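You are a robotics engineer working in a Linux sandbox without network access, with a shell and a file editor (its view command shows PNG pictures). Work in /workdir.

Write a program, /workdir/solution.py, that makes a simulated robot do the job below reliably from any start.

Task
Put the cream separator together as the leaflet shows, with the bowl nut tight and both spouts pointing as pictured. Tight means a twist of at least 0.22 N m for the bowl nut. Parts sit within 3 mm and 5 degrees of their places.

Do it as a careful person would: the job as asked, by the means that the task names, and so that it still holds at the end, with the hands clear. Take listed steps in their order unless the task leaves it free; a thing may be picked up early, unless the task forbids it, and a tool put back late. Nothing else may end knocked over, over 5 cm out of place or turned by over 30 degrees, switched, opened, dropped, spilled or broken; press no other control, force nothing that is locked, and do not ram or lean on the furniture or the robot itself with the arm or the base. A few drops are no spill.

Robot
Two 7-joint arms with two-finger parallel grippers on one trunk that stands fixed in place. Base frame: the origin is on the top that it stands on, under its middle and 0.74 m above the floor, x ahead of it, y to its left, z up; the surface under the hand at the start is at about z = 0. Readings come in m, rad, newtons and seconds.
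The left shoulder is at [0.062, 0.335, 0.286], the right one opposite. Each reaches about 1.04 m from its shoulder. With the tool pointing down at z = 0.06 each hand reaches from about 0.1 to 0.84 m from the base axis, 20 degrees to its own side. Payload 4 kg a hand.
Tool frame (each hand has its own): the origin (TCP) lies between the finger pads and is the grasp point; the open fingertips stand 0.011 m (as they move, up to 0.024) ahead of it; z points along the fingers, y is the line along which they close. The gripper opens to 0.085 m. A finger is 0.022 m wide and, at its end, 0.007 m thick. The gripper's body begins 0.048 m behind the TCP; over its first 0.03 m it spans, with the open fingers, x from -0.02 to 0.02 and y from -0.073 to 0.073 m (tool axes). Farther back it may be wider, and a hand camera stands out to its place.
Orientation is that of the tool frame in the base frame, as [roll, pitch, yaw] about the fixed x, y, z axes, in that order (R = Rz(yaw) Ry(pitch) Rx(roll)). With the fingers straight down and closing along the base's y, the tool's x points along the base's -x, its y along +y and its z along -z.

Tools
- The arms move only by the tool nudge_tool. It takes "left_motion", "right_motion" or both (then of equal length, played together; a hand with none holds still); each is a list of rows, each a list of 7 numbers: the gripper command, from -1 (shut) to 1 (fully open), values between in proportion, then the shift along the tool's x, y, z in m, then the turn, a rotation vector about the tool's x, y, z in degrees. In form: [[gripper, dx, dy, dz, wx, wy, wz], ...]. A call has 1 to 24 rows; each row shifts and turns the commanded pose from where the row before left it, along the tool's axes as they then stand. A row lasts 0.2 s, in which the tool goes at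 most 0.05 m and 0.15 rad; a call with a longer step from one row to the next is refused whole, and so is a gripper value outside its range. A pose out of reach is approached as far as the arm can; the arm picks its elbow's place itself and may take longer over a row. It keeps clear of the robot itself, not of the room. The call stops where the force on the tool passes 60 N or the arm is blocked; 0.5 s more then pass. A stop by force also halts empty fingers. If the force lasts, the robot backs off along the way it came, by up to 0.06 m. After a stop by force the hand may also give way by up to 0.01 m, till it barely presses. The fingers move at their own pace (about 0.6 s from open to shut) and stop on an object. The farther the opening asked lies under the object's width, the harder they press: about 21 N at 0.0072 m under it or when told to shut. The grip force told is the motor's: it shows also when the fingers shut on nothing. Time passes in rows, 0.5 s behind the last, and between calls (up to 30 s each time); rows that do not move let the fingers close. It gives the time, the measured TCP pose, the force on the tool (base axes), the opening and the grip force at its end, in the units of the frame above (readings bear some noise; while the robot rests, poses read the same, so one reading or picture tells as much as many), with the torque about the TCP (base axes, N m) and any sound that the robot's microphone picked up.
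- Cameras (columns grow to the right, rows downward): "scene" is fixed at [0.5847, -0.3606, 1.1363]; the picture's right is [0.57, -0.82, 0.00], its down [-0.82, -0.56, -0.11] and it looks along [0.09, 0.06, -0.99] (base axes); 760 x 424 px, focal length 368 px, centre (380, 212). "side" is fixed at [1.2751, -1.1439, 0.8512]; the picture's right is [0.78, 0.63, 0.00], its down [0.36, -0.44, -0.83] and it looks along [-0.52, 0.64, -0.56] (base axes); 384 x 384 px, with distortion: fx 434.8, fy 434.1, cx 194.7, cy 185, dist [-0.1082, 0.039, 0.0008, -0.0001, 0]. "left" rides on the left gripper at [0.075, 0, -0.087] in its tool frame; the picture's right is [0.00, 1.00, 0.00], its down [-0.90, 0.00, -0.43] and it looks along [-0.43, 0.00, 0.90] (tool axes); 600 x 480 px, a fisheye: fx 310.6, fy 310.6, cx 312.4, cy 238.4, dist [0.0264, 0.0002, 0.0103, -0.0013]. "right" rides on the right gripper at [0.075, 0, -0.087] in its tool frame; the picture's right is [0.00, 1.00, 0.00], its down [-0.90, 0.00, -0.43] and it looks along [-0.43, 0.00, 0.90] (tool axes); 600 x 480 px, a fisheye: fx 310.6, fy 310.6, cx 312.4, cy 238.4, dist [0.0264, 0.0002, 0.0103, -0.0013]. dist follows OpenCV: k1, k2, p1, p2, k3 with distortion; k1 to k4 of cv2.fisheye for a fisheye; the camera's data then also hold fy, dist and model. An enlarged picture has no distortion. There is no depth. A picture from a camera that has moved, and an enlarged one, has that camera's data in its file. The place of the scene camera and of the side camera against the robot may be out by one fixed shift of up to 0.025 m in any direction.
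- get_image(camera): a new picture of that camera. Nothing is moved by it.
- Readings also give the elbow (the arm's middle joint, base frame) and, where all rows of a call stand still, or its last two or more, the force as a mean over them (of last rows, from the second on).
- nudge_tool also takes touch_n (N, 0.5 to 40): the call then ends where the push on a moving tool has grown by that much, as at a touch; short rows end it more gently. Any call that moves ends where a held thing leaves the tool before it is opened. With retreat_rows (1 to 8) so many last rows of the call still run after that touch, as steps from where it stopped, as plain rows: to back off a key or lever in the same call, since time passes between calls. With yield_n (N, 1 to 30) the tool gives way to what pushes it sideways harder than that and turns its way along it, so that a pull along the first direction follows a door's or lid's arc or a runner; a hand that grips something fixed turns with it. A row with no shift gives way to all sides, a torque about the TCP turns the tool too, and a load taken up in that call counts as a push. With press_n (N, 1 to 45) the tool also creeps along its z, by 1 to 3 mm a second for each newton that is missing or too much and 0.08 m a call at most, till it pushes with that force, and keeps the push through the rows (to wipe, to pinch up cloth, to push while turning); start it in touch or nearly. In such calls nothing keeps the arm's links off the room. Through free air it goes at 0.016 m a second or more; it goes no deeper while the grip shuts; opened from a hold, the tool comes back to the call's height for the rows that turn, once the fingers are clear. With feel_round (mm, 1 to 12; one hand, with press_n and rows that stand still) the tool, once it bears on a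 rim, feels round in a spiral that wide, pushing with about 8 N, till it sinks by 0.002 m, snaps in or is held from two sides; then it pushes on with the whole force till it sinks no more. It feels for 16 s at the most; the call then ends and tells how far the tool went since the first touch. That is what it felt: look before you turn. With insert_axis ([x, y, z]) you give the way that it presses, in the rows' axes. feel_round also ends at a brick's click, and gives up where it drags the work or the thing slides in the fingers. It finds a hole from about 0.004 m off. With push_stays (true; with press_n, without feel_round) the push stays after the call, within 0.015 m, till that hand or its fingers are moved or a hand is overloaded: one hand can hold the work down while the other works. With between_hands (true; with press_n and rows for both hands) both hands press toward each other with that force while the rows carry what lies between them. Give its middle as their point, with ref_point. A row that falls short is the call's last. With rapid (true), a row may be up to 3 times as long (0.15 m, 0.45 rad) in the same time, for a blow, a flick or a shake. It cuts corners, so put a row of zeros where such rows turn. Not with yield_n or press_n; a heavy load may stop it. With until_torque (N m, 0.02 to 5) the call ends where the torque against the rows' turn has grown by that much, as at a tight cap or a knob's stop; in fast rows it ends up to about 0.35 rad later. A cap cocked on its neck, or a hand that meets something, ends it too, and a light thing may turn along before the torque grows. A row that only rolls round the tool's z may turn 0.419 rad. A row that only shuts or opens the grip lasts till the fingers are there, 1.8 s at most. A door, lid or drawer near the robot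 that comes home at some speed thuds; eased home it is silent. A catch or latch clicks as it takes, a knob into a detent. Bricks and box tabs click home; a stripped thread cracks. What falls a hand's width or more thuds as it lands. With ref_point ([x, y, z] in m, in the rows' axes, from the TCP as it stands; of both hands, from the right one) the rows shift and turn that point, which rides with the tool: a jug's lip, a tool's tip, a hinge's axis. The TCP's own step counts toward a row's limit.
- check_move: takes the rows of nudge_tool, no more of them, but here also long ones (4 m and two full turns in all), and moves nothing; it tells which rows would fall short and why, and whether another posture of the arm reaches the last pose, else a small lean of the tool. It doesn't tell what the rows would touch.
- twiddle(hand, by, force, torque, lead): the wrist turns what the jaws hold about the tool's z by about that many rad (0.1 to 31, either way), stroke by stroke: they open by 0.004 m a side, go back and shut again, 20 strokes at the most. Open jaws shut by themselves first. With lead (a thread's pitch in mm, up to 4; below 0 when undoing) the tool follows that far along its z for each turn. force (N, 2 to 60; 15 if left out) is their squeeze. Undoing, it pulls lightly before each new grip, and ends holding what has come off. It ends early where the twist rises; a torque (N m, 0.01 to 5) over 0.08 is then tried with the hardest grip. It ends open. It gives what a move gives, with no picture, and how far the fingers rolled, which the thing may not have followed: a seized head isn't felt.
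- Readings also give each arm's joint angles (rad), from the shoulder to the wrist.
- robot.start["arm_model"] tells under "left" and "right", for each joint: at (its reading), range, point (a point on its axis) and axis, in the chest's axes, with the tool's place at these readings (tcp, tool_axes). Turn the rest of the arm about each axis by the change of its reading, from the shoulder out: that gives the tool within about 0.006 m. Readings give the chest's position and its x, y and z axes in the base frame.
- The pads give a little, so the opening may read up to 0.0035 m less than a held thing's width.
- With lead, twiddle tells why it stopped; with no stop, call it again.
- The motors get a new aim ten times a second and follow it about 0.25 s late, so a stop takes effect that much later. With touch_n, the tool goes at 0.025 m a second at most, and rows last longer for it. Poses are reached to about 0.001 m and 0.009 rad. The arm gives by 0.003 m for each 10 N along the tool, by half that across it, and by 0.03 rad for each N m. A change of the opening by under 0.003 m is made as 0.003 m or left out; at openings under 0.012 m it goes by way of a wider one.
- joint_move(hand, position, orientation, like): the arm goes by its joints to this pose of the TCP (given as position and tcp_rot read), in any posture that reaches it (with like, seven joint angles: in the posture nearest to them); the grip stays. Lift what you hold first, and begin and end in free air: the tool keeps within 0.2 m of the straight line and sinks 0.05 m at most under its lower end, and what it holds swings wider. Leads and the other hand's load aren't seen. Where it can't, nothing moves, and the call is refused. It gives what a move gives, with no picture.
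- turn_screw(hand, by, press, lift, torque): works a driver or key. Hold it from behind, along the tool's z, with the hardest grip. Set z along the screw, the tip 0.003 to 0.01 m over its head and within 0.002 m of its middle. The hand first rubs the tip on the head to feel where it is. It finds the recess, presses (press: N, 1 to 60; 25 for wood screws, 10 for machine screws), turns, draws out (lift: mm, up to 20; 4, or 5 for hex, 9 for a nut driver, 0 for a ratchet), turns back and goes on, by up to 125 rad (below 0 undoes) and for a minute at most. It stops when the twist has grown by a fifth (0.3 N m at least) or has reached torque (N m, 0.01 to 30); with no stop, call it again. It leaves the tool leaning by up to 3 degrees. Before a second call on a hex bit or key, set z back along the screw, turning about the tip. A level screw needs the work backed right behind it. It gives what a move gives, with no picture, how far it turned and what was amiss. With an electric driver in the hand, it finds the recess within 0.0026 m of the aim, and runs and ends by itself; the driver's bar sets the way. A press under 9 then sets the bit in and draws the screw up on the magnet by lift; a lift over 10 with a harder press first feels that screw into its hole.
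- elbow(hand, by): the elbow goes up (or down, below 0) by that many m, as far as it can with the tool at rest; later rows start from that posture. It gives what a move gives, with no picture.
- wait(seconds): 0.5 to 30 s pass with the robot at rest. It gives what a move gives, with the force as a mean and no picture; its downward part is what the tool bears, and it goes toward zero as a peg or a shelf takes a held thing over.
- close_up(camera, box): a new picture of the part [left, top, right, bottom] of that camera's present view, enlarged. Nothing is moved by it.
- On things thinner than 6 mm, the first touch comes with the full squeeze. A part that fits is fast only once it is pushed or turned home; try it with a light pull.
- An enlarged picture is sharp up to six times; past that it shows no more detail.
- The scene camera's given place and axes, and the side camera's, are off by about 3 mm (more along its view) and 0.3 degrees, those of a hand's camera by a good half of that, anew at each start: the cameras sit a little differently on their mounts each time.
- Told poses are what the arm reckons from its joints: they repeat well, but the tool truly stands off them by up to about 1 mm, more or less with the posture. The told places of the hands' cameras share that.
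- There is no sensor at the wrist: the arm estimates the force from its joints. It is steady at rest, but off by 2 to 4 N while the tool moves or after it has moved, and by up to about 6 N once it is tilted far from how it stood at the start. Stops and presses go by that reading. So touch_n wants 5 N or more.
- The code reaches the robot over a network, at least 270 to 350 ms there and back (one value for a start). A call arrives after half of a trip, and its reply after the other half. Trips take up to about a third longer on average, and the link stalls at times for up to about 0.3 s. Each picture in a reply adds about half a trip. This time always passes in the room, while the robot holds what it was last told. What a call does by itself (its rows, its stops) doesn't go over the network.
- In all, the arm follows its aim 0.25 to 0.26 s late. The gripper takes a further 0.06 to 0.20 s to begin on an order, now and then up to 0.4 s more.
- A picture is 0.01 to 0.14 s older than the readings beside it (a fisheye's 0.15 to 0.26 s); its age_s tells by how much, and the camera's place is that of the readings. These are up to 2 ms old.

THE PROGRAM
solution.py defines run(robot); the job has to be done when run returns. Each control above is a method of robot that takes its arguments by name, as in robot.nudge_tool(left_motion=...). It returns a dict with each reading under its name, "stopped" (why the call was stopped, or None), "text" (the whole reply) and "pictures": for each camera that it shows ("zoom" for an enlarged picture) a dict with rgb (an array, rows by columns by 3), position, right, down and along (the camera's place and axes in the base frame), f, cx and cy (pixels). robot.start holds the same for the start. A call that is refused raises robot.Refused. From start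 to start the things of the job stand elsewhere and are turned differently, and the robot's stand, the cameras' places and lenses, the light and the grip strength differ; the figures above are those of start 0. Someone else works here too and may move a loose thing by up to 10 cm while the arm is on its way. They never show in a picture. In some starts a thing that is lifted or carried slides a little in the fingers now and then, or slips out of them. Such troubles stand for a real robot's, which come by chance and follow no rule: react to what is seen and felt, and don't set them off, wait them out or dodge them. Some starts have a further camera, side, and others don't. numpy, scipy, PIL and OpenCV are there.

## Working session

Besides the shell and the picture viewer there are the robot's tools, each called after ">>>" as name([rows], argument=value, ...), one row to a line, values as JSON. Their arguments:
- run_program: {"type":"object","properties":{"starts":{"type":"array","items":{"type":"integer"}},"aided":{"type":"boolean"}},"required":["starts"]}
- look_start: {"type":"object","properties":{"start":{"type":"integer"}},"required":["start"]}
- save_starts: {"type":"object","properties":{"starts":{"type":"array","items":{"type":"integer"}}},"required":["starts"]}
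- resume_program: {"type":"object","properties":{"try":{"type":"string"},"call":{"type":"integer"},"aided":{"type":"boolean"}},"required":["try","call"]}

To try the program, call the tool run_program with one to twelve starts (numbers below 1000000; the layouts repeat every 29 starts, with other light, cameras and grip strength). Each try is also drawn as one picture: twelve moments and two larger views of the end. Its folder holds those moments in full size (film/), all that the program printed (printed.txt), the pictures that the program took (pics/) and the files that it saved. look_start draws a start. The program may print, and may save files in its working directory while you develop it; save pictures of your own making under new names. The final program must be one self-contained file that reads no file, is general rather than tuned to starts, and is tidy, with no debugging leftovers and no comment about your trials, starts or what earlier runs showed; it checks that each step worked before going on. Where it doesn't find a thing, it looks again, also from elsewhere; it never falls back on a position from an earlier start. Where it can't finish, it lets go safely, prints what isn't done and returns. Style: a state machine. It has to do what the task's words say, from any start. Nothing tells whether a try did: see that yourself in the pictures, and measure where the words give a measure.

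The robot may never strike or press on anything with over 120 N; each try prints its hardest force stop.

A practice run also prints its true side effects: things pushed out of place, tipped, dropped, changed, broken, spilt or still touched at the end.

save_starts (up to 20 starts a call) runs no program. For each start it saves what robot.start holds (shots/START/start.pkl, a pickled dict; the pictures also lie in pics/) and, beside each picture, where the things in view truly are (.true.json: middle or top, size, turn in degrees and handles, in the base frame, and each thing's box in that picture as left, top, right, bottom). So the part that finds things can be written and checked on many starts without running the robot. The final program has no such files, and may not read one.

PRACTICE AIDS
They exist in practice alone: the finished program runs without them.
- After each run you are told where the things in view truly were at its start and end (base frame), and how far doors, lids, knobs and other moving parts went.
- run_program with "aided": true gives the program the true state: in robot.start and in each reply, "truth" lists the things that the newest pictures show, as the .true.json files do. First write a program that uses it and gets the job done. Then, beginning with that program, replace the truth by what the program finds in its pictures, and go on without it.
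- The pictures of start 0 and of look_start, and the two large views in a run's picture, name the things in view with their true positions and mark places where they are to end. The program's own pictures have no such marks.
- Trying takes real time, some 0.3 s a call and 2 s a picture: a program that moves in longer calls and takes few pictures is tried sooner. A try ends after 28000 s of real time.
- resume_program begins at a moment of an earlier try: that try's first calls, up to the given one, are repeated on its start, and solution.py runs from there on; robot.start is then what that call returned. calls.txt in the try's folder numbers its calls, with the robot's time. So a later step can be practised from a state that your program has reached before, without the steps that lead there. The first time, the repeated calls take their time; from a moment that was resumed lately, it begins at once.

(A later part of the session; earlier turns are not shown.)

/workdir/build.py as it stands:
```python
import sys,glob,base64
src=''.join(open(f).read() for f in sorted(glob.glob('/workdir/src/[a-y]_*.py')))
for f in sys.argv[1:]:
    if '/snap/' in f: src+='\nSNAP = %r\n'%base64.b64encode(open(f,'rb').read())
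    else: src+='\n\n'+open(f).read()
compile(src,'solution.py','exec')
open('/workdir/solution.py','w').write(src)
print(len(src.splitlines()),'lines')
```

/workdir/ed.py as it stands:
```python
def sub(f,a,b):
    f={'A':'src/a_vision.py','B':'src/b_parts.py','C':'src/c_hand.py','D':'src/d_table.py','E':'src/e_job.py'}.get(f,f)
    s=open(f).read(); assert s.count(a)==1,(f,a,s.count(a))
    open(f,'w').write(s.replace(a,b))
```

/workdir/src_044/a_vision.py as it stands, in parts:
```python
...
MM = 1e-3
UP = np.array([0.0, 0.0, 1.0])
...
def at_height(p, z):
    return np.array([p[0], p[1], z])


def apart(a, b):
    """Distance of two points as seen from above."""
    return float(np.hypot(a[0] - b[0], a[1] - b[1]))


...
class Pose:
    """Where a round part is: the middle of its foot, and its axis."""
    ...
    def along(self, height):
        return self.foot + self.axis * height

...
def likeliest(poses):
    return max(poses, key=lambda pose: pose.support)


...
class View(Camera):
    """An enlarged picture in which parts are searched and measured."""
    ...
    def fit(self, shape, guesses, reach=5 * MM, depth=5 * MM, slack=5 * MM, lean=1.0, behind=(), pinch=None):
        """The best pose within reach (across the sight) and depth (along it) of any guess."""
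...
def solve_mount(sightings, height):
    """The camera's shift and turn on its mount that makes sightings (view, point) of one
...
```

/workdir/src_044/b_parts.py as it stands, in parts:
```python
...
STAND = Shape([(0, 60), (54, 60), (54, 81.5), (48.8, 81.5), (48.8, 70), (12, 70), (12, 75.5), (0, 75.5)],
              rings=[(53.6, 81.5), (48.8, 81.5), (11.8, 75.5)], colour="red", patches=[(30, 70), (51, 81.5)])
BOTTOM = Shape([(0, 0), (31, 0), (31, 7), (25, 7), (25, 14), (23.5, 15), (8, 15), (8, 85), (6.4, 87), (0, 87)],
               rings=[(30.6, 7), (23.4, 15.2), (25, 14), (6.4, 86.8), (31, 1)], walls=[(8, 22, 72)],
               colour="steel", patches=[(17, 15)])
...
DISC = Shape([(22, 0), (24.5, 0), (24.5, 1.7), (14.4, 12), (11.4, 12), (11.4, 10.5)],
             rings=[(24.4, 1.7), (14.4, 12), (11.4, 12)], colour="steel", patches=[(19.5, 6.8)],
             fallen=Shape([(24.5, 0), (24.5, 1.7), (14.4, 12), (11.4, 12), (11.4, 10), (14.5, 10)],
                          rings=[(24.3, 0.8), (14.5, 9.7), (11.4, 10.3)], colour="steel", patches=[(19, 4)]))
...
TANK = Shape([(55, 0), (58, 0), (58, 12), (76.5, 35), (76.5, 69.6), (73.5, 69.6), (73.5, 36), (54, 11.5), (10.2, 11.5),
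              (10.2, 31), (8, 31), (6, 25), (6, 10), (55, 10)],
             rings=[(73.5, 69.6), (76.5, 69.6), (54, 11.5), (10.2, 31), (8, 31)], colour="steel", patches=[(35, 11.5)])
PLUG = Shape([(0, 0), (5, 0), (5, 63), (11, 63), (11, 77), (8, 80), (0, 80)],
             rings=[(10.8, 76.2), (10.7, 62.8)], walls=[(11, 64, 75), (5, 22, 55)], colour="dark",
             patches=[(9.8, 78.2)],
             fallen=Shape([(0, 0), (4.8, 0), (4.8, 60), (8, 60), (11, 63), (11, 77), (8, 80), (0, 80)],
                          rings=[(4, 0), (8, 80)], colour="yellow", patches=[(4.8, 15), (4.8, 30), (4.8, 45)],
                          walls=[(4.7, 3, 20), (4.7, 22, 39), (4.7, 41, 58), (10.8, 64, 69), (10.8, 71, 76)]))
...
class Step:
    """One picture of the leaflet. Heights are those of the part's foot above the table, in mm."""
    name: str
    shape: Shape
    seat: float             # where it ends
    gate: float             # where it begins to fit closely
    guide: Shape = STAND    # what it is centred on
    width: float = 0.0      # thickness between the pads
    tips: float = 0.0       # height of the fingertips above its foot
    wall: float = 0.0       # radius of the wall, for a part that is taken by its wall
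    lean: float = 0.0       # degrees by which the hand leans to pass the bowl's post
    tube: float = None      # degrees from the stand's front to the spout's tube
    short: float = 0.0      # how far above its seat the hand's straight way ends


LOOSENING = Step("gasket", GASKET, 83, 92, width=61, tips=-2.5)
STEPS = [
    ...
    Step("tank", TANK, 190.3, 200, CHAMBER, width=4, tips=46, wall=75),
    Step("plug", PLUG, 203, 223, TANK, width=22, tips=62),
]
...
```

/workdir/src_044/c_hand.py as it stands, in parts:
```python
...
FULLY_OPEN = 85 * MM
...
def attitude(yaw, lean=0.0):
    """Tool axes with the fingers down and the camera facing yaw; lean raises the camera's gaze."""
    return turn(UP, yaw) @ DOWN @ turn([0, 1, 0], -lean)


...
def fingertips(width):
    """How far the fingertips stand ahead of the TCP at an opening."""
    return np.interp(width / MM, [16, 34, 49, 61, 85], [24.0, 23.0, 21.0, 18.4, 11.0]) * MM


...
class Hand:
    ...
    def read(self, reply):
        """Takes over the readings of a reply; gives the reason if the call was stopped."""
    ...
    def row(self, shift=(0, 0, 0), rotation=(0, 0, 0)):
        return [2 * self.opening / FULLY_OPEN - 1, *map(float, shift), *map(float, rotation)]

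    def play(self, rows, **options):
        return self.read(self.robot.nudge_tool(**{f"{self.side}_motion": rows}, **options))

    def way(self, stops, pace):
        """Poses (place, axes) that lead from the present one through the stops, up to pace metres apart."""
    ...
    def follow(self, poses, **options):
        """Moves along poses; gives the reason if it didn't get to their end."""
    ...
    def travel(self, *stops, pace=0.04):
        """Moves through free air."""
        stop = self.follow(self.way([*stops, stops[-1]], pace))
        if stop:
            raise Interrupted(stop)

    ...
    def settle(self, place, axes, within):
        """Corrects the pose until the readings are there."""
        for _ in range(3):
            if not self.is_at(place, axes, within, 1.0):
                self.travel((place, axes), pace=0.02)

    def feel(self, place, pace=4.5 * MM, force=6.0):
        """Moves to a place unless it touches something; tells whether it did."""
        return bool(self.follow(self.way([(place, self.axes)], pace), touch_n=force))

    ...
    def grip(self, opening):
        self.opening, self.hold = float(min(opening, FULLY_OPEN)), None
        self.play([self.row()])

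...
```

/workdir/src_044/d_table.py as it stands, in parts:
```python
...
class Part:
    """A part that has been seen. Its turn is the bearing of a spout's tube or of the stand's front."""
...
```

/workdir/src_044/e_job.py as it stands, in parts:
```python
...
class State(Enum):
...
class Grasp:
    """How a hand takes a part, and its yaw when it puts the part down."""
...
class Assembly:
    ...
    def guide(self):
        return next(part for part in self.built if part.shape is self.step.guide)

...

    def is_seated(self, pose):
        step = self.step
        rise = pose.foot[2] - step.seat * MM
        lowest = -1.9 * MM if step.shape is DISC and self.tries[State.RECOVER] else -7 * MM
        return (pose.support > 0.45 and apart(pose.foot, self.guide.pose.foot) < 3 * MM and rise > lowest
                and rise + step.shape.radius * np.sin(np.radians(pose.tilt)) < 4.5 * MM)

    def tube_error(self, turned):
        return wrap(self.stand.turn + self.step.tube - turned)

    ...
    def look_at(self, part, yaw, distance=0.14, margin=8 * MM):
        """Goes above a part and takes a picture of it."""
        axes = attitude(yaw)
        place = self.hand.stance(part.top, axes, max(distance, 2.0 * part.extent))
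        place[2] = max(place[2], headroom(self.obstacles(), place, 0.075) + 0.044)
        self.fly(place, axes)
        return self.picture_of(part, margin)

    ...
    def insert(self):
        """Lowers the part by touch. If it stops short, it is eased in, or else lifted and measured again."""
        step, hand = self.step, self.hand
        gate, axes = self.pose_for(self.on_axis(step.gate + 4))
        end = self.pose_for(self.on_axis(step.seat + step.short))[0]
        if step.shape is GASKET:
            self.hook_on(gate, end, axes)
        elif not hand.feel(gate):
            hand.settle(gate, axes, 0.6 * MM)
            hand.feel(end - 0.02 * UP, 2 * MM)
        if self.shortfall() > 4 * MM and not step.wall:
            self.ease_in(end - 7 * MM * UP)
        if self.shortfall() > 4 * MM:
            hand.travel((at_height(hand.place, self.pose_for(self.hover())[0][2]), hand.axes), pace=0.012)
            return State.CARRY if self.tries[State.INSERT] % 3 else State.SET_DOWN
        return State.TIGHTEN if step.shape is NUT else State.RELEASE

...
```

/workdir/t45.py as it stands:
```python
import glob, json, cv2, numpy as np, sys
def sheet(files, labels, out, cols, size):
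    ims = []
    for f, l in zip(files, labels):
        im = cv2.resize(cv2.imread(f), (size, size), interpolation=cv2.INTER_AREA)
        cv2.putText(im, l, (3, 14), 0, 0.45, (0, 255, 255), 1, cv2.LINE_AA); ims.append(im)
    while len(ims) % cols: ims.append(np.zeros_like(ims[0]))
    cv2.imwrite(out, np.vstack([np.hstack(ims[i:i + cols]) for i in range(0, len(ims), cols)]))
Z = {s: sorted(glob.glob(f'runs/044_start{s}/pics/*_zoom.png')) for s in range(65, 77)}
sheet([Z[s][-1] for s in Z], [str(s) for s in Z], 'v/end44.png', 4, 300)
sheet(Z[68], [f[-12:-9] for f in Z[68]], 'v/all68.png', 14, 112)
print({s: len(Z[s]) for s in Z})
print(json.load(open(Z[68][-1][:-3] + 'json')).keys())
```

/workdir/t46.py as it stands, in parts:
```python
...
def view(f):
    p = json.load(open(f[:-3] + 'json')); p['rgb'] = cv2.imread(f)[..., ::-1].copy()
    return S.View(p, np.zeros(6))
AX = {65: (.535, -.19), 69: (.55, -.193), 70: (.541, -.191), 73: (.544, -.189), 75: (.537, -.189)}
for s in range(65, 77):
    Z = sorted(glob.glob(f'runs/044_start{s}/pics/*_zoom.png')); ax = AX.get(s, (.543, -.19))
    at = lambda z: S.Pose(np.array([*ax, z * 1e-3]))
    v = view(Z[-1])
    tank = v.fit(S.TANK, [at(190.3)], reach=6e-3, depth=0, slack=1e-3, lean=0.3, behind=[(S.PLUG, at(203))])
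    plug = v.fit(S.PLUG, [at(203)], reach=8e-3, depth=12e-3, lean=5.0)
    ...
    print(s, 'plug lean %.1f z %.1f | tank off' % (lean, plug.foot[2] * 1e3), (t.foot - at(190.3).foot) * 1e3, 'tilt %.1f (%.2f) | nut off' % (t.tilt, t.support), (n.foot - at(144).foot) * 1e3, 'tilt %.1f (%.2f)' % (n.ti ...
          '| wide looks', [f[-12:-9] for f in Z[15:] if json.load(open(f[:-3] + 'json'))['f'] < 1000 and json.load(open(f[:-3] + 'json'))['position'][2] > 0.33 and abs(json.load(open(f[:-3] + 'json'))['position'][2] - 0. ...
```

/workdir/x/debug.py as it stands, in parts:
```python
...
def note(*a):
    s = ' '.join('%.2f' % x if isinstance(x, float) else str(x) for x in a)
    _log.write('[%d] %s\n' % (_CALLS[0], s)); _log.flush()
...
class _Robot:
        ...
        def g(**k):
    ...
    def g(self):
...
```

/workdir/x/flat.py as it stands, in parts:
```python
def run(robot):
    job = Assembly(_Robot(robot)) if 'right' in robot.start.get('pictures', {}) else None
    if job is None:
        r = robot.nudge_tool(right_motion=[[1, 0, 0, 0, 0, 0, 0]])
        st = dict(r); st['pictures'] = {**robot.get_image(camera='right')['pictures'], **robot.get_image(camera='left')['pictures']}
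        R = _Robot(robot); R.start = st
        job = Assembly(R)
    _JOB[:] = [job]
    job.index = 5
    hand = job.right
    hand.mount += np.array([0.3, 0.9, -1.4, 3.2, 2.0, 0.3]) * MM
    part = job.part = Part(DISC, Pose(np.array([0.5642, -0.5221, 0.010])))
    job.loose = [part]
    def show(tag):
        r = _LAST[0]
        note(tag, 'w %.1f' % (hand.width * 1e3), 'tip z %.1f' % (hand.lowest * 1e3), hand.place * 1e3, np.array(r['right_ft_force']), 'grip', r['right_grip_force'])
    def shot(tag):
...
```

View /workdir/v/all3.png

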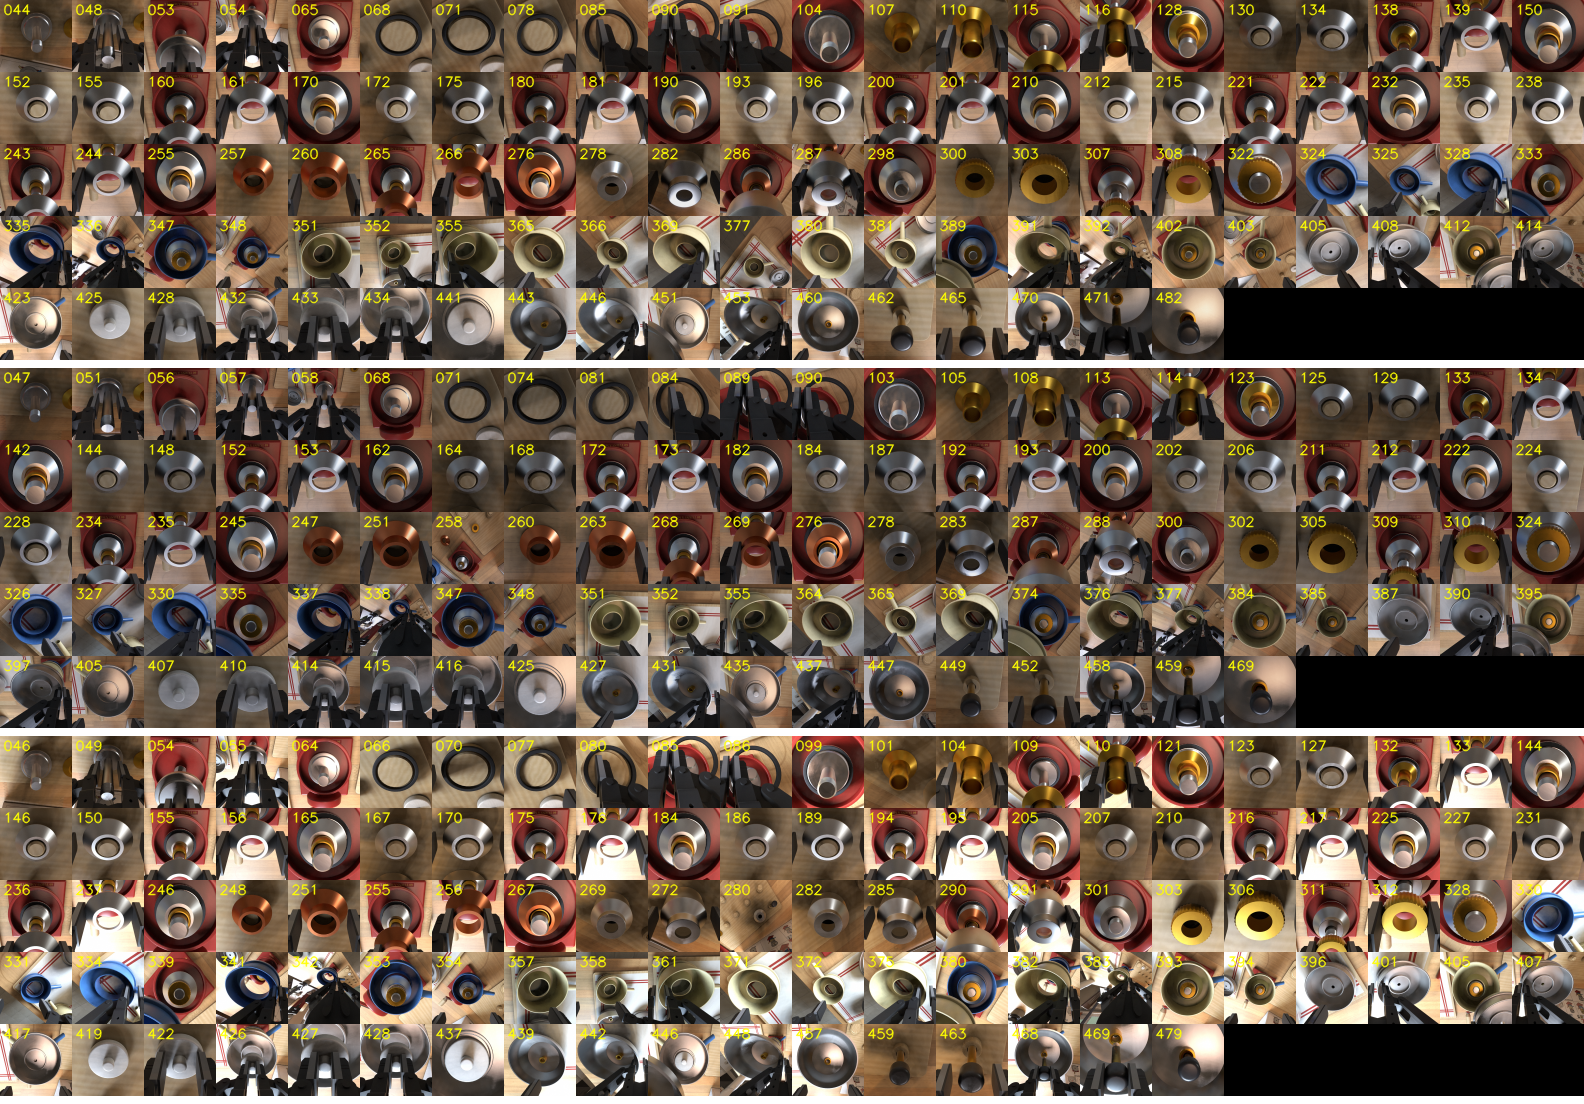

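```bash
cd /workdir && python3 - <<'EOF'
s = open('t46.py').read()
s = s.replace("return S.View(p, np.zeros(6))", "return S.View(p, M[0])\nM = [np.zeros(6)]")
s = s.replace("    v = view(Z[-1])\n", """    M[0] = np.zeros(6); seen = []
    for f in Z[10:14]:
        w = view(f); p = w.fit(S.STAND, [at(0)], reach=0.01, lean=0.3); assert p.support > 0.4
        seen.append((w, p.along(S.STAND.height)))
    M[0] = S.solve_mount(seen, S.STAND.height)
    ax = view(Z[14]).fit(S.STAND, [at(0)], reach=0.01, lean=0.3).foot[:2]
    v = view(Z[-1])
""")
s = s[:s.index(",\n          '| wide looks'")] + ")\n"
open('t48.py', 'w').write(s)
EOF
timeout 560 python3 t48.py; python3 - <<'EOF'
import glob, cv2, numpy as np
exec(open('/workdir/t45.py').read().split('Z = ')[0])
Z = [f for f in sorted(glob.glob('/workdir/runs/044_start70/pics/*_zoom.png')) if 395 < int(f[-12:-9]) < 440]
sheet(Z, [f[-12:-9] for f in Z], '/workdir/v/s70.png', 7, 200)
EOF
```

```text
65 plug lean 0.7 z 203.7 | tank off [1.  0.1 0.1] tilt 0.1 (0.95) | nut off [ 0.5 -0.5  0.8] tilt 0.1 (0.71)
66 plug lean 2.5 z 203.2 | tank off [-1.1  0.6  0.1] tilt 0.1 (0.94) | nut off [ 0.  -0.2  0.4] tilt 0.4 (0.64)
67 plug lean 2.7 z 203.1 | tank off [0.4 0.6 0. ] tilt 0.1 (0.95) | nut off [0.2 0.4 0.4] tilt 0.3 (0.68)
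68 plug lean 2.4 z 203.1 | tank off [-0.3 -0.8  0.3] tilt 0.1 (0.94) | nut off [ 0.3 -0.1  0.8] tilt 0.8 (0.66)
69 plug lean 4.4 z 204.3 | tank off [0.3 0.9 0.1] tilt 0.1 (0.96) | nut off [0.4 0.1 0.7] tilt 0.5 (0.69)
70 plug lean 2.6 z 203.5 | tank off [ 0.  -1.6  0.1] tilt 0.2 (0.97) | nut off [0.7 0.5 0.4] tilt 1.9 (0.66)
71 plug lean 3.2 z 199.8 | tank off [ 0.7 -1.2 -0.6] tilt 0.2 (0.92) | nut off [-0.1  0.1 -0.1] tilt 0.1 (0.68)
72 plug lean 3.0 z 203.7 | tank off [0.3 0.7 0.4] tilt 0.1 (0.96) | nut off [-0.4  0.1  1.1] tilt 1.6 (0.66)
73 plug lean 4.0 z 203.2 | tank off [-0.3 -0.3  0.1] tilt 0.2 (0.89) | nut off [1.1 0.2 0.5] tilt 0.3 (0.65)
74 plug lean 2.2 z 202.7 | tank off [ 0.9 -0.2 -0.3] tilt 0.1 (0.90) | nut off [ 0.3  0.  -0.1] tilt 0.1 (0.63)
75 plug lean 2.3 z 203.5 | tank off [-0.1  0.9 -0.1] tilt 0.0 (0.95) | nut off [ 0.5 -0.1  0.4] tilt 0.7 (0.70)
76 plug lean 2.3 z 203.2 | tank off [-0.3  0.8 -0.2] tilt 0.1 (0.88) | nut off [0.2 0.  0.7] tilt 1.0 (0.67)
```

View /workdir/v/s70.png

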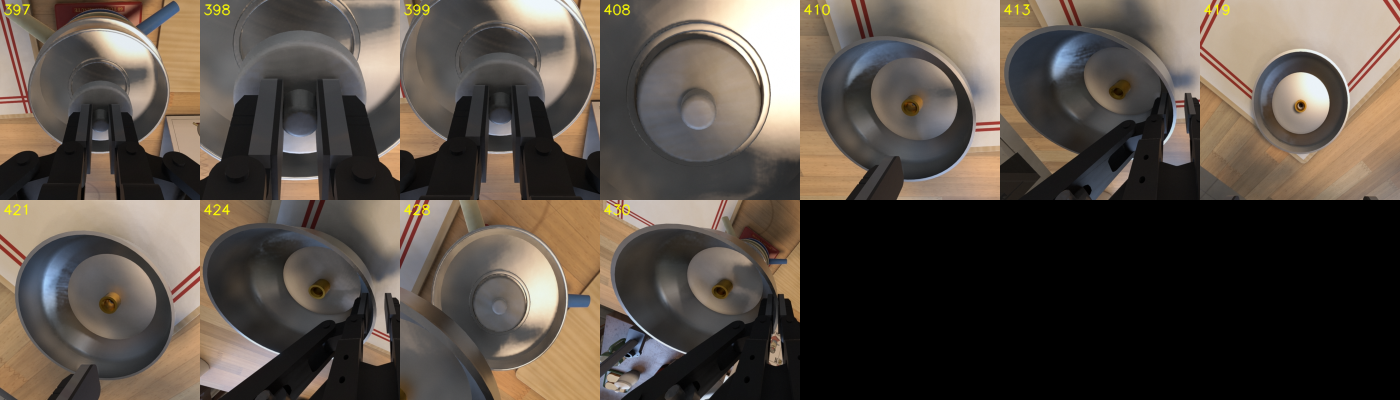

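```bash
cd /workdir && python3 - <<'EOF'
s = open('t48.py').read()
s = s.replace("for s in range(65, 77):", "for s in (69,):").replace("    v = view(Z[-1])\n", "    print(list(np.round(M[0], 6)), list(np.round(ax, 5))); break\n    v = view(Z[-1])\n")
exec(s)
m, a = [float(x) for x in np.round(M[0], 6)], [float(x) for x in np.round(ax, 5)]
f = open('x/flat.py').read()
f = f[:f.index("    job.index = 5")] + '''    job.index = 17
    hand = job.right
    hand.mount += np.array(%r)
    ax = np.array(%r + [0.0])
    tank = Part(TANK, Pose(ax + 0.1903 * UP))
    job.built = [Part(STAND, Pose(ax.copy())), tank]
    part = job.part = Part(PLUG, Pose(ax + 0.203 * UP))
    job.loose = [part]
    def show(tag):
        r = _LAST[0]
        note(tag, 'w %%.1f' %% (hand.width * 1e3), 'tip z %%.1f' %% (hand.lowest * 1e3), hand.place * 1e3, np.array(r['right_ft_force']))
    def lean(tag, yaws):
        offs, socks = [], []
        hand.opening = FULLY_OPEN
        for yaw in yaws:
            v = job.look_at(part, yaw, 0.13, 0.02)
            p = v.fit(PLUG, [Pose(ax + 0.203 * UP)], reach=8 * MM, depth=0, slack=0.2 * MM, lean=5.0)
            t = v.fit(TANK, [tank.pose], reach=4 * MM, depth=0, slack=0.2 * MM, lean=0.3, behind=[(PLUG, p)])
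            offs.append(p.along(0.0762) - t.along(0.031)); socks.append(t.along(0.031))
        o = np.mean(offs, 0)
        note('LEAN', tag, [x * 1e3 for x in offs], 'mean', o * 1e3, 'deg %%.1f' %% np.degrees(np.arctan2(np.hypot(o[0], o[1]), 0.0762)))
        return np.mean(socks, 0)
    def take(yaw, c):
        axes = attitude(yaw); hand.opening = 0.04
        place = at_height(c, 0.265 + fingertips(0.022))
        hand.travel((place + 0.03 * UP, axes)); hand.settle(place + 0.03 * UP, axes, 0.4 * MM)
        hand.travel((place, axes), pace=0.01); hand.grip(0); show('taken %%d' %% yaw)
    def drop():
        hand.grip(0.033); hand.follow(hand.way([(hand.place + 0.035 * UP, hand.axes)], 0.012))
    c = lean('as left', (60, 240))
    take(195, c); drop()
    take(105, c); drop()
    c = lean('centred twice', (60, 240))
    take(195, c)
    hand.play([hand.row()] * 12, press_n=25); show('pressed'); note(_LAST[0]['text'][-300:].replace('\\n', ' | '))
    drop()
    c = lean('pressed', (240, 60))
    for yaw in (100, 150):
        take(yaw, c)
        hand.play([hand.row((0, 0, -2 * MM))] * 3); show('pulled')
        hand.feel(hand.place - 0.012 * UP, 2 * MM); show('set')
        drop()
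        c = lean('reset', (60, 240) if yaw == 100 else (240, 60))
''' % (m, a)
open('x/plug.py', 'w').write(f)
EOF
tail -2 runs/044_start69/calls.txt; python3 build.py x/debug.py x/plug.py
```

```text
[np.float64(-0.000519), np.float64(9.7e-05), np.float64(0.000463), np.float64(-0.000886), np.float64(-0.00131), np.float64(-0.000222)] [np.float64(0.54988), np.float64(-0.19327)]
413 1089.5 s close_up
414 1092.8 s nudge_tool
1805 lines
```

>>> resume_program(try="044_start69", call=414)

```text
start 69: the program ran to its end; ended at 1226 s after 70 calls; force stops 0; side effects: none; picture: runs/045_start69/film.png
truly, at the start (base frame, m): separator stand middle [0.507, -0.192, 0.048], turned 89.0 degrees; bowl bottom middle [0.512, -0.407, 0.054], turned 90.0 degrees; bowl gasket middle [0.682, -0.329, 0.024], turned 90.0 degrees; milk distributor middle [0.512, -0.485, 0.032], turned 90.0 degrees; cone disc middle [0.597, -0.563, 0.029], turned 90.0 degrees; cone disc middle [0.597, -0.641, 0.029], turned 90.0 degrees; cone disc middle [0.597, -0.485, 0.029], turned 90.0 degrees; cone disc middle [0.682, -0.641, 0.029], turned 90.0 degrees; cone disc middle [0.682, -0.563, 0.029], turned 90.0 degrees; cone disc middle [0.682, -0.485, 0.029], turned 90.0 degrees; copper top disc middle [0.597, -0.407, 0.035], turned 90.0 degrees; bowl hood middle [0.512, -0.563, 0.039], turned 90.0 degrees; skim milk spout middle [0.617, 0.0, 0.033], turned 143.0 degrees; cream spout middle [0.622, 0.166, 0.04], turned -90.0 degrees; float chamber middle [0.441, -0.03, 0.028], turned 95.0 degrees; milk float middle [0.682, -0.407, 0.022], turned 90.0 degrees
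truly, at the end (base frame, m): separator stand middle [0.507, -0.192, 0.048], turned 89.0 degrees; bowl bottom middle [0.55, -0.193, 0.12], turned 87.0 degrees; bowl gasket middle [0.55, -0.193, 0.085], turned 96.0 degrees; milk distributor middle [0.55, -0.193, 0.113], turned 88.0 degrees; cone disc middle [0.551, -0.193, 0.107], turned 88.0 degrees; cone disc middle [0.551, -0.193, 0.113], turned 88.0 degrees; cone disc middle [0.551, -0.193, 0.1], turned 87.0 degrees; cone disc middle [0.551, -0.193, 0.116], turned 88.0 degrees; cone disc middle [0.551, -0.193, 0.11], turned 88.0 degrees; cone disc middle [0.551, -0.192, 0.103], turned 88.0 degrees; copper top disc middle [0.55, -0.193, 0.126], turned 89.0 degrees; bowl hood middle [0.549, -0.193, 0.116], turned 89.0 degrees; skim milk spout middle [0.563, -0.213, 0.097], turned -56.0 degrees; cream spout middle [0.563, -0.171, 0.142], turned 54.0 degrees; float chamber middle [0.549, -0.191, 0.182], turned 95.0 degrees; milk float middle [0.549, -0.191, 0.187], turned 89.0 degrees
```

```bash
cd /workdir && cp final_044.py solution.py && grep -v "  fit " runs/045_start69/log.txt | cut -c1-330
```

```text
[5] LEAN as left [array([-5.7,  3.5, 57.4]), array([-5.4,  3.5, 57.4])] mean [-5.5  3.5 57.4] deg 4.9
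[8] taken 195 w 21.6 tip z 265.1 [ 550.5 -192.9  288.8] [ 0.8 -1.2  2.6]
[16] taken 105 w 21.6 tip z 263.8 [ 550.8 -192.6  287.5] [ 0.9 -1.   0.8]
[23] LEAN centred twice [array([ 1.4, -3.3, 57.5]), array([ 1.8, -3.1, 57.6])] mean [ 1.6 -3.2 57.6] deg 2.7
[29] taken 195 w 21.6 tip z 265.6 [ 550.  -192.4  289.3] [-0.5 -0.5 -0.6]
[30]   press {'press_n': 25} [ 552.5 -191.7  278.6] [-3.138, -0.016, 0.262] [-0.4, -0.1, 22.0] right joints allow a turn about the tool's z of: [3.84, -3.84]
[30] pressed w 21.6 tip z 254.9 [ 552.5 -191.7  278.6] [-0.4 -0.1 22. ]
[30] _force: 26.6 | right_joint angles: [0.257, 0.496, -0.023, 1.293, 0.007, 1.337, -0.016] | right_elbow: [0.255, -0.285, 0.656] | right joints allow a turn about the tool's z of: [3.84, -3.84] | chest position: [-0.0002, 0.0, 0.2858] | chest axes: [[1.0, 0.0, 0.0004], [0.0, 1.0, -0.0001], [-0.0004, 0.0001, 1.0]]
[37] LEAN pressed [array([ 3.8,  0. , 57.7]), array([ 3.3, -0.2, 57.6])] mean [ 3.6 -0.1 57.7] deg 2.7
[43] taken 100 w 21.6 tip z 265.8 [ 550.9 -192.4  289.5] [1.9 0.  2.4]
[44] pulled w 21.6 tip z 271.3 [ 551.  -192.3  295. ] [1.4 0.  0.7]
[45]   touch [ 550.8 -192.6  289.5] [1.  1.9 1.6]
[45] set w 21.6 tip z 265.8 [ 550.8 -192.6  289.5] [1.  1.9 1.6]
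[52] LEAN reset [array([ 3.5,  0.7, 57.6]), array([ 3.9,  0.9, 57.6])] mean [ 3.7  0.8 57.6] deg 2.9
[58] taken 150 w 21.6 tip z 265.7 [ 549.8 -192.4  289.4] [ 1.6 -0.6  2.3]
[59] pulled w 21.6 tip z 271.1 [ 550.3 -192.5  294.8] [ 1.   1.  -0.7]
[60]   touch [ 550.2 -192.7  289.4] [0.1 0.1 1.8]
[60] set w 21.6 tip z 265.7 [ 550.2 -192.7  289.4] [0.1 0.1 1.8]
[67] LEAN reset [array([ 0.3,  0.1, 57.7]), array([-0.1, -0.2, 57.7])] mean [ 0.1 -0.1 57.7] deg 0.1
```

```bash
cd /workdir && python3 - <<'EOF'
from ed import sub
sub('E', '''    def is_seated(self, pose):
        step = self.step
        rise = pose.foot[2] - step.seat * MM
        lowest = -1.9 * MM if step.shape is DISC and self.tries[State.RECOVER] else -7 * MM
        return (pose.support > 0.45 and apart(pose.foot, self.guide.pose.foot) < 3 * MM and rise > lowest
                and rise + step.shape.radius * np.sin(np.radians(pose.tilt)) < 4.5 * MM)
''', '''    def is_seated(self, pose):
        """Whether the part is down on its seat, with its foot and its top over the middle of its guide."""
        step, middle = self.step, self.guide.pose.foot
        rise = pose.foot[2] - step.seat * MM
        lowest = -1.9 * MM if step.shape is DISC and self.tries[State.RECOVER] else -7 * MM
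        centred = apart(pose.foot, middle) < 3 * MM and apart(pose.along(step.shape.height), middle) < 4.8 * MM
        return (pose.support > 0.45 and centred and rise > lowest
                and rise + step.shape.radius * np.sin(np.radians(pose.tilt)) < 4.5 * MM)
''')
s = open('t48.py').read()
s = s[:s.index("    v = view(Z[-1])\n")] + '''    g = S.likeliest([view(f).fit(S.TANK, [at(190.3)], reach=3e-3, depth=0, slack=1.5e-3, lean=0.5) for f in Z[-4:-2]])
    p = view(Z[-1]).fit(S.PLUG, [S.Pose(g.foot + [0, 0, .0127])], reach=8e-3, depth=12e-3, lean=5.0)
    print(s, 'top %.1f foot %.1f tilt %.1f' % (S.apart(p.along(.08), g.foot) * 1e3, S.apart(p.foot, g.foot) * 1e3, p.tilt), 'guide %.2f' % g.support)
'''
open('t49.py', 'w').write(s)
f = open('x/plug.py').read()
f = f[:f.index("    c = lean('as left'")] + '''    job.built.insert(1, Part(BOTTOM, Pose(ax + 0.0763 * UP)))
    v = job.look_at(tank, 135, 0.2)
    tank.pose = v.fit(TANK, [tank.pose], reach=4 * MM, depth=0, slack=1.5 * MM, lean=0.5, behind=[(PLUG, part.pose)])
    state = State.VERIFY
    for n in range(3):
        job.index, job.part, job.loose, job.built = 17, part, [part], [p for p in job.built if p is not part]
        for _ in range(25):
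            if job.index == 18: break
            job.tries[state] += 1
            try: state = getattr(job, state.name.lower())()
            except Interrupted: job.failed, state = state, State.RECOVER
        job.index = 17
        lean('round %d' % n, (240, 60))
        state = State.LOCATE
'''
open('x/plug2.py', 'w').write(f)
EOF
grep "  fit lean PLUG" runs/045_start69/log.txt | cut -c1-110; timeout 200 python3 t49.py; python3 build.py x/debug.py x/plug2.py
```

```text
[2]   fit lean PLUG d [0.9 0.  0. ] at [ 550.8 -193.3  203. ] tilt 5.3 0.86
[5]   fit lean PLUG d [2.  1.2 0. ] at [ 551.9 -192.1  203. ] tilt 5.7 0.84
[20]   fit lean PLUG d [-0.   0.6 -0. ] at [ 549.9 -192.6  203. ] tilt 2.6 0.87
[23]   fit lean PLUG d [1.1 1.4 0. ] at [ 551.  -191.8  203. ] tilt 3.1 0.81
[34]   fit lean PLUG d [ 0.8  2.1 -0. ] at [ 550.7 -191.2  203. ] tilt 3.0 0.79
[37]   fit lean PLUG d [ 0.4  0.4 -0. ] at [ 550.3 -192.9  203. ] tilt 2.8 0.84
[49]   fit lean PLUG d [ 0.1  0.2 -0. ] at [ 549.9 -193.1  203. ] tilt 3.1 0.81
[52]   fit lean PLUG d [ 0.5  2.  -0. ] at [ 550.4 -191.3  203. ] tilt 3.0 0.78
[64]   fit lean PLUG d [ 1.4  1.7 -0. ] at [ 551.3 -191.5  203. ] tilt 0.9 0.78
[67]   fit lean PLUG d [ 0.5 -0.  -0. ] at [ 550.4 -193.3  203. ] tilt 0.7 0.81
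65 top 0.8 foot 1.6 tilt 1.7 guide 0.88
66 top 3.4 foot 1.8 tilt 3.1 guide 0.85
67 top 3.8 foot 1.6 tilt 3.5 guide 0.86
68 top 4.0 foot 2.3 tilt 2.3 guide 0.86
69 top 6.4 foot 1.0 tilt 5.3 guide 0.88
70 top 3.8 foot 0.9 tilt 3.3 guide 0.87
71 top 3.7 foot 1.7 tilt 3.1 guide 0.84
72 top 4.5 foot 1.4 tilt 3.4 guide 0.86
73 top 5.3 foot 0.5 tilt 3.4 guide 0.83
74 top 2.7 foot 1.8 tilt 3.1 guide 0.79
75 top 3.4 foot 1.0 tilt 3.0 guide 0.84
76 top 2.8 foot 1.5 tilt 2.9 guide 0.81
1807 lines
```

>>> resume_program(try="044_start69", call=414)

```text
start 69: the program ran to its end; ended at 1287 s after 102 calls; force stops 0; side effects: none; picture: runs/046_start69/film.png
truly, at the start (base frame, m): separator stand middle [0.507, -0.192, 0.048], turned 89.0 degrees; bowl bottom middle [0.512, -0.407, 0.054], turned 90.0 degrees; bowl gasket middle [0.682, -0.329, 0.024], turned 90.0 degrees; milk distributor middle [0.512, -0.485, 0.032], turned 90.0 degrees; cone disc middle [0.597, -0.563, 0.029], turned 90.0 degrees; cone disc middle [0.597, -0.641, 0.029], turned 90.0 degrees; cone disc middle [0.597, -0.485, 0.029], turned 90.0 degrees; cone disc middle [0.682, -0.641, 0.029], turned 90.0 degrees; cone disc middle [0.682, -0.563, 0.029], turned 90.0 degrees; cone disc middle [0.682, -0.485, 0.029], turned 90.0 degrees; copper top disc middle [0.597, -0.407, 0.035], turned 90.0 degrees; bowl hood middle [0.512, -0.563, 0.039], turned 90.0 degrees; skim milk spout middle [0.617, 0.0, 0.033], turned 143.0 degrees; cream spout middle [0.622, 0.166, 0.04], turned -90.0 degrees; float chamber middle [0.441, -0.03, 0.028], turned 95.0 degrees; milk float middle [0.682, -0.407, 0.022], turned 90.0 degrees
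truly, at the end (base frame, m): separator stand middle [0.507, -0.192, 0.048], turned 89.0 degrees; skim milk spout middle [0.563, -0.213, 0.097], turned -56.0 degrees; cream spout middle [0.563, -0.171, 0.142], turned 54.0 degrees; float chamber middle [0.549, -0.192, 0.182], turned 95.0 degrees; milk pan middle [0.55, -0.192, 0.227], turned 92.0 degrees; milk stopper middle [0.548, -0.193, 0.242], turned 89.0 degrees; drying board middle [0.531, 0.08, 0.005], turned 95.0 degrees
```

```bash
cd /workdir && cp final_044.py solution.py && grep -v -E "  fit lean|  touch" runs/046_start69/log.txt | cut -c1-150
```

```text
[2]   fit run TANK d [0.7 1.3 0.1] at [ 550.6 -192.   190.4] tilt 0.1 0.94
[4]   fit verify PLUG d [ 0.9 -0.4  1.4] at [ 551.2 -192.9  204.4] tilt 5.3 0.82
[4]   fit verify PLUG d [ 1.  -0.4 -8.6] at [ 551.3 -193.   204.4] tilt 5.4 0.82
[6]   fit verify PLUG d [ 1.3 -0.4 -1.6] at [ 551.6 -192.9  201.4] tilt 5.9 0.80
[6]   fit verify PLUG d [ 1.4 -0.3 -9.1] at [ 551.7 -192.8  203.9] tilt 5.8 0.88
[6] verify(17) -> LOCATE t=1106
[8]   fit measure PLUG d [-0.2  0.4 -0.9] at [ 551.  -192.5  203.5] tilt 4.9 0.67
[8]   fit measure PLUG d [-0.4  0.5 -0.9] at [ 550.8 -192.4  203.5] tilt 4.7 0.67
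[8]   fit measure PLUG d [ 86.3 -30.8   3.3] at [ 594.4 -221.8  244.7] tilt 81.9 0.32
[8] locate(17) -> APPROACH t=1112 right 150 0 True 150.00
[11]   fit approach PLUG d [-0.5  0.1 -0.2] at [ 550.5 -192.4  203.3] tilt 4.7 0.69
[11] approach(17) -> PICK t=1121
[13] pick(17) -> CARRY t=1124 w 21.6 [ 25  25  11  73  -1  80 -45]
[15]   fit measure_guide TANK d [-0.  -0.2  0.2] at [ 550.6 -192.2  190.6] tilt 0.1 0.96
[15] carry(17) -> ALIGN t=1126
[16]   fit measure_held PLUG d [-1.6  0.6  0.9] at [ 549.  -192.4  252.9] tilt 1.4 0.70
[17] align(17) -> INSERT t=1129
[20] insert(17) -> RELEASE t=1136 [0.2 0.  1.6] w 21.6
[22] release(17) -> VERIFY t=1139 [ 22  27  10  69  -3  83 -43]
[24]   fit verify PLUG d [ 1.1 -0.2  1.4] at [ 551.3 -192.9  204.4] tilt 5.5 0.81
[24]   fit verify PLUG d [ 1.1 -0.2 -8.6] at [ 551.4 -192.9  204.4] tilt 5.6 0.81
[26]   fit verify PLUG d [ 2.  -0.1  0.9] at [ 552.2 -192.9  203.9] tilt 6.1 0.86
[26]   fit verify PLUG d [ 2.1 -0.3 -9.1] at [ 552.3 -193.   203.9] tilt 6.3 0.90
[26] verify(17) -> LOCATE t=1147
[28]   fit measure PLUG d [-1.1  0.1 -0.8] at [ 551.1 -192.8  203.1] tilt 5.4 0.73
[28] locate(17) -> APPROACH t=1153 right 135 0 True 135.00
[31]   fit approach PLUG d [ 0.6 -1.  -0. ] at [ 551.7 -193.8  203.1] tilt 6.3 0.72
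[31] approach(17) -> PICK t=1158
[33] pick(17) -> CARRY t=1162 w 21.6 [ 28  25  14  72  -1  80 -60]
[35]   fit measure_guide TANK d [-0.  -0.1  0. ] at [ 550.5 -192.3  190.6] tilt 0.1 0.94
[35] carry(17) -> ALIGN t=1164
[36]   fit measure_held PLUG d [-0.3  0.6  1.4] at [ 550.4 -192.6  252.7] tilt 1.2 0.72
[37] align(17) -> INSERT t=1167
[42] insert(17) -> RELEASE t=1176 [-0.2  0.8  0.9] w 21.6
[44] release(17) -> VERIFY t=1179 [ 24  27  13  68  -5  85 -57]
[46]   fit verify PLUG d [ 0.5 -0.1  0.4] at [ 550.7 -192.9  203.4] tilt 3.0 0.95
[46] verify(17) -> CHOOSE t=1181
[51] LEAN round 0 [array([-3.1,  1.8, 57.4]), array([-3.4,  1.5, 57.5])] mean [-3.3  1.6 57.5] deg 2.7
[53]   fit measure PLUG d [-0.9  0.4  0.1] at [ 549.7 -192.4  203.1] tilt 1.8 0.78
[53] locate(17) -> APPROACH t=1199 right 135 0 False 135.00
[56]   fit approach PLUG d [ 0.2  0.7 -0. ] at [ 549.9 -191.7  203.1] tilt 1.5 0.66
[56] approach(17) -> PICK t=1206
[58] pick(17) -> CARRY t=1209 w 21.6 [ 22  27  12  68  -5  85 -56]
[60]   fit measure_guide TANK d [-0.2 -0.1 -0. ] at [ 550.4 -192.4  190.6] tilt 0.2 0.94
[60] carry(17) -> ALIGN t=1211
[61]   fit measure_held PLUG d [0.2 1.4 0.6] at [ 550.3 -191.9  251.5] tilt 1.4 0.71
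[62] align(17) -> INSERT t=1214
[67] insert(17) -> RELEASE t=1224 [-1.  -0.5  1.5] w 21.6
[69] release(17) -> VERIFY t=1227 [ 23  29  14  66  -6  87 -56]
[71]   fit verify PLUG d [ 0.3 -1.6  1.3] at [ 550.4 -194.5  204.3] tilt 4.7 0.92
[71] verify(17) -> CHOOSE t=1228
[76] LEAN round 1 [array([ 1.3,  5.6, 57.3]), array([ 0.8,  5.4, 57.3])] mean [ 1.   5.5 57.3] deg 4.2
[78]   fit measure PLUG d [-1.5  5.7  0.7] at [ 548.9 -188.8  203.7] tilt 2.4 0.41
[78]   fit measure PLUG d [-0.9  0.5  0.6] at [ 549.6 -194.   203.6] tilt 4.8 0.72
[78] locate(17) -> APPROACH t=1248 right 240 0 True 240.00
[81]   fit approach PLUG d [ 0.1 -0.7 -0.3] at [ 549.7 -194.7  203.3] tilt 5.7 0.75
[81] approach(17) -> PICK t=1256
[83] pick(17) -> CARRY t=1260 w 21.6 [14 31 -8 63  8 90 39]
[85]   fit measure_guide TANK d [-0.5 -1.3 -0.1] at [ 549.9 -193.7  190.5] tilt 0.1 0.95
[85] carry(17) -> ALIGN t=1262
[86]   fit measure_held PLUG d [-0.5 -2.2  1.2] at [ 549.9 -194.8  252.1] tilt 2.5 0.73
[87] align(17) -> INSERT t=1264
[90] insert(17) -> RELEASE t=1271 [-0.2 -0.3  1.7] w 21.6
[92] release(17) -> VERIFY t=1274 [ 9 26 -9 70  2 82 43]
[94]   fit verify PLUG d [0.8 1.1 0.4] at [ 550.7 -192.2  203.4] tilt 3.2 0.90
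[94] verify(17) -> CHOOSE t=1276
[99] LEAN round 2 [array([-2.4, -2.5, 57.4]), array([-2.8, -2.5, 57.5])] mean [-2.6 -2.5 57.4] deg 2.7
```

```bash
cd /workdir && python3 - <<'EOF'
from ed import sub
sub('B', '''    short: float = 0.0      # how far above its seat the hand's straight way ends
''', '''    short: float = 0.0      # how far above its seat the hand's straight way ends
    push: float = 6.0       # newtons with which it is set on its seat
    tilt: float = 90.0      # degrees by which it may lean, for a part whose seat leaves that open
''')
sub('B', "Step(\"plug\", PLUG, 203, 223, TANK, width=22, tips=62),", "Step(\"plug\", PLUG, 203, 223, TANK, width=22, tips=62, push=13, tilt=4),")
sub('E', "hand.feel(end - 0.02 * UP, 2 * MM)", "hand.feel(end - 0.02 * UP, 2 * MM, step.push)")
sub('E', "        return (pose.support > 0.45 and centred and rise > lowest\n", "        return (pose.support > 0.45 and centred and pose.tilt < step.tilt and rise > lowest\n")
f = open('x/plug2.py').read()
f = f[:f.index("    state = State.VERIFY")] + '''    part.pose = job.look_at(part, 135).fit(PLUG, [part.pose], reach=8 * MM, depth=3 * MM, lean=5.0)
    inserts = 0
    for n in range(7):
        state = State.LOCATE
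        job.index, job.part, job.loose, job.built = 17, part, [part], [p for p in job.built if p is not part]
        job.bad_grasps = [Grasp(hand, y, y) for y in ([], [180], [135, 180], [180, 225])[n % 4]]
        for _ in range(25):
            if job.index == 18: break
            job.tries[state] += 1
            inserts += state is State.INSERT
            try: state = getattr(job, state.name.lower())()
            except Interrupted: job.failed, state = state, State.RECOVER
        job.index = 17
        if inserts >= 7: break
    lean('last', (240, 60))
'''
open('x/plug3.py', 'w').write(f)
EOF
python3 build.py x/debug.py x/plug3.py
```

```text
1813 lines
```

>>> resume_program(try="044_start69", call=414)

```text
start 69: the program ran to its end; ended at 1345 s after 148 calls; force stops 0; side effects: none; picture: runs/047_start69/film.png
truly, at the start (base frame, m): separator stand middle [0.507, -0.192, 0.048], turned 89.0 degrees; bowl bottom middle [0.512, -0.407, 0.054], turned 90.0 degrees; bowl gasket middle [0.682, -0.329, 0.024], turned 90.0 degrees; milk distributor middle [0.512, -0.485, 0.032], turned 90.0 degrees; cone disc middle [0.597, -0.563, 0.029], turned 90.0 degrees; cone disc middle [0.597, -0.641, 0.029], turned 90.0 degrees; cone disc middle [0.597, -0.485, 0.029], turned 90.0 degrees; cone disc middle [0.682, -0.641, 0.029], turned 90.0 degrees; cone disc middle [0.682, -0.563, 0.029], turned 90.0 degrees; cone disc middle [0.682, -0.485, 0.029], turned 90.0 degrees; copper top disc middle [0.597, -0.407, 0.035], turned 90.0 degrees; bowl hood middle [0.512, -0.563, 0.039], turned 90.0 degrees; skim milk spout middle [0.617, 0.0, 0.033], turned 143.0 degrees; cream spout middle [0.622, 0.166, 0.04], turned -90.0 degrees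; float chamber middle [0.441, -0.03, 0.028], turned 95.0 degrees; milk float middle [0.682, -0.407, 0.022], turned 90.0 degrees
truly, at the end (base frame, m): separator stand middle [0.507, -0.192, 0.048], turned 89.0 degrees; skim milk spout middle [0.563, -0.213, 0.097], turned -56.0 degrees; cream spout middle [0.563, -0.171, 0.142], turned 54.0 degrees; float chamber middle [0.549, -0.192, 0.182], turned 95.0 degrees; milk pan middle [0.549, -0.193, 0.227], turned 92.0 degrees; milk stopper middle [0.548, -0.194, 0.242], turned 87.0 degrees; drying board middle [0.531, 0.08, 0.005], turned 95.0 degrees
```

```bash
cd /workdir && cp final_044.py solution.py && grep -E "verify|insert|LEAN|INTERR|STOP|locate" runs/047_start69/log.txt | cut -c1-130
```

```text
[6] locate(17) -> APPROACH t=1103 right 150 0 True 150.00
[20] insert(17) -> RELEASE t=1126 [0.6 0.4 1.1] w 21.6
[24]   fit verify PLUG d [ 0.3 -1.2  0.7] at [ 550.4 -193.9  203.7] tilt 5.3 0.87
[24]   fit verify PLUG d [ -9.9  10.3 -10.6] at [ 540.3 -182.5  202.4] tilt 11.5 0.94
[26]   fit verify PLUG d [-0.2 -1.9  0.5] at [ 549.9 -194.7  203.5] tilt 6.2 1.00
[26]   fit verify PLUG d [-4.3 -2.5 -9.2] at [ 545.8 -195.2  203.8] tilt 8.7 1.00
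[26] verify(17) -> LOCATE t=1136
[28] locate(17) -> APPROACH t=1141 right 225 0 True 225.00
[41] insert(17) -> RELEASE t=1163 [0.3 0.4 0.7] w 21.6
[45]   fit verify PLUG d [1.6 1.  0.7] at [ 551.5 -192.1  203.7] tilt 3.4 0.93
[45] verify(17) -> CHOOSE t=1167
[47] locate(17) -> APPROACH t=1170 right 232 0 False 232.00
[61] insert(17) -> RELEASE t=1193 [0.4 0.4 0.8] w 21.6
[65]   fit verify PLUG d [1.6 1.7 0.4] at [ 551.5 -191.6  203.4] tilt 3.4 0.79
[65] verify(17) -> CHOOSE t=1198
[67] locate(17) -> APPROACH t=1201 right 239 0 False 239.00
[80] insert(17) -> RELEASE t=1224 [0.1 0.5 1.2] w 21.6
[84]   fit verify PLUG d [0.6 1.3 0.5] at [ 550.5 -192.   203.5] tilt 2.9 0.92
[84] verify(17) -> CHOOSE t=1229
[86] locate(17) -> APPROACH t=1233 right 59 0 False 59.00
[97] insert(17) -> RELEASE t=1255 [0.8 1.  2. ] w 21.6
[101]   fit verify PLUG d [-0.3 -1.4  1.3] at [ 549.5 -194.7  204.3] tilt 5.2 0.83
[101]   fit verify PLUG d [-0.4 -1.5 -8.7] at [ 549.5 -194.8  204.3] tilt 5.3 0.82
[103]   fit verify PLUG d [-0.3 -1.5  1. ] at [ 549.6 -194.8  204. ] tilt 5.3 0.86
[103]   fit verify PLUG d [-0.3 -1.6 -9. ] at [ 549.6 -194.9  204. ] tilt 5.4 0.86
[103] verify(17) -> LOCATE t=1266
[105] locate(17) -> APPROACH t=1272 right 74 0 True 74.00
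[116] insert(17) -> RELEASE t=1295 [1.  1.8 0.8] w 21.6
[120]   fit verify PLUG d [-0.4 -1.2  0.7] at [ 549.5 -194.5  203.7] tilt 3.0 0.86
[120] verify(17) -> CHOOSE t=1300
[122] locate(17) -> APPROACH t=1305 right 240 0 False 240.00
[136] insert(17) -> RELEASE t=1330 [ 0.3 -0.   1.4] w 21.6
[140]   fit verify PLUG d [0.9 0.7 0.4] at [ 550.6 -192.9  203.4] tilt 3.1 0.90
[140] verify(17) -> CHOOSE t=1334
[145] LEAN last [array([-3. , -1.5, 57.6]), array([-3.5, -1.7, 57.5])] mean [-3.2 -1.6 57.5] deg 2.7
```

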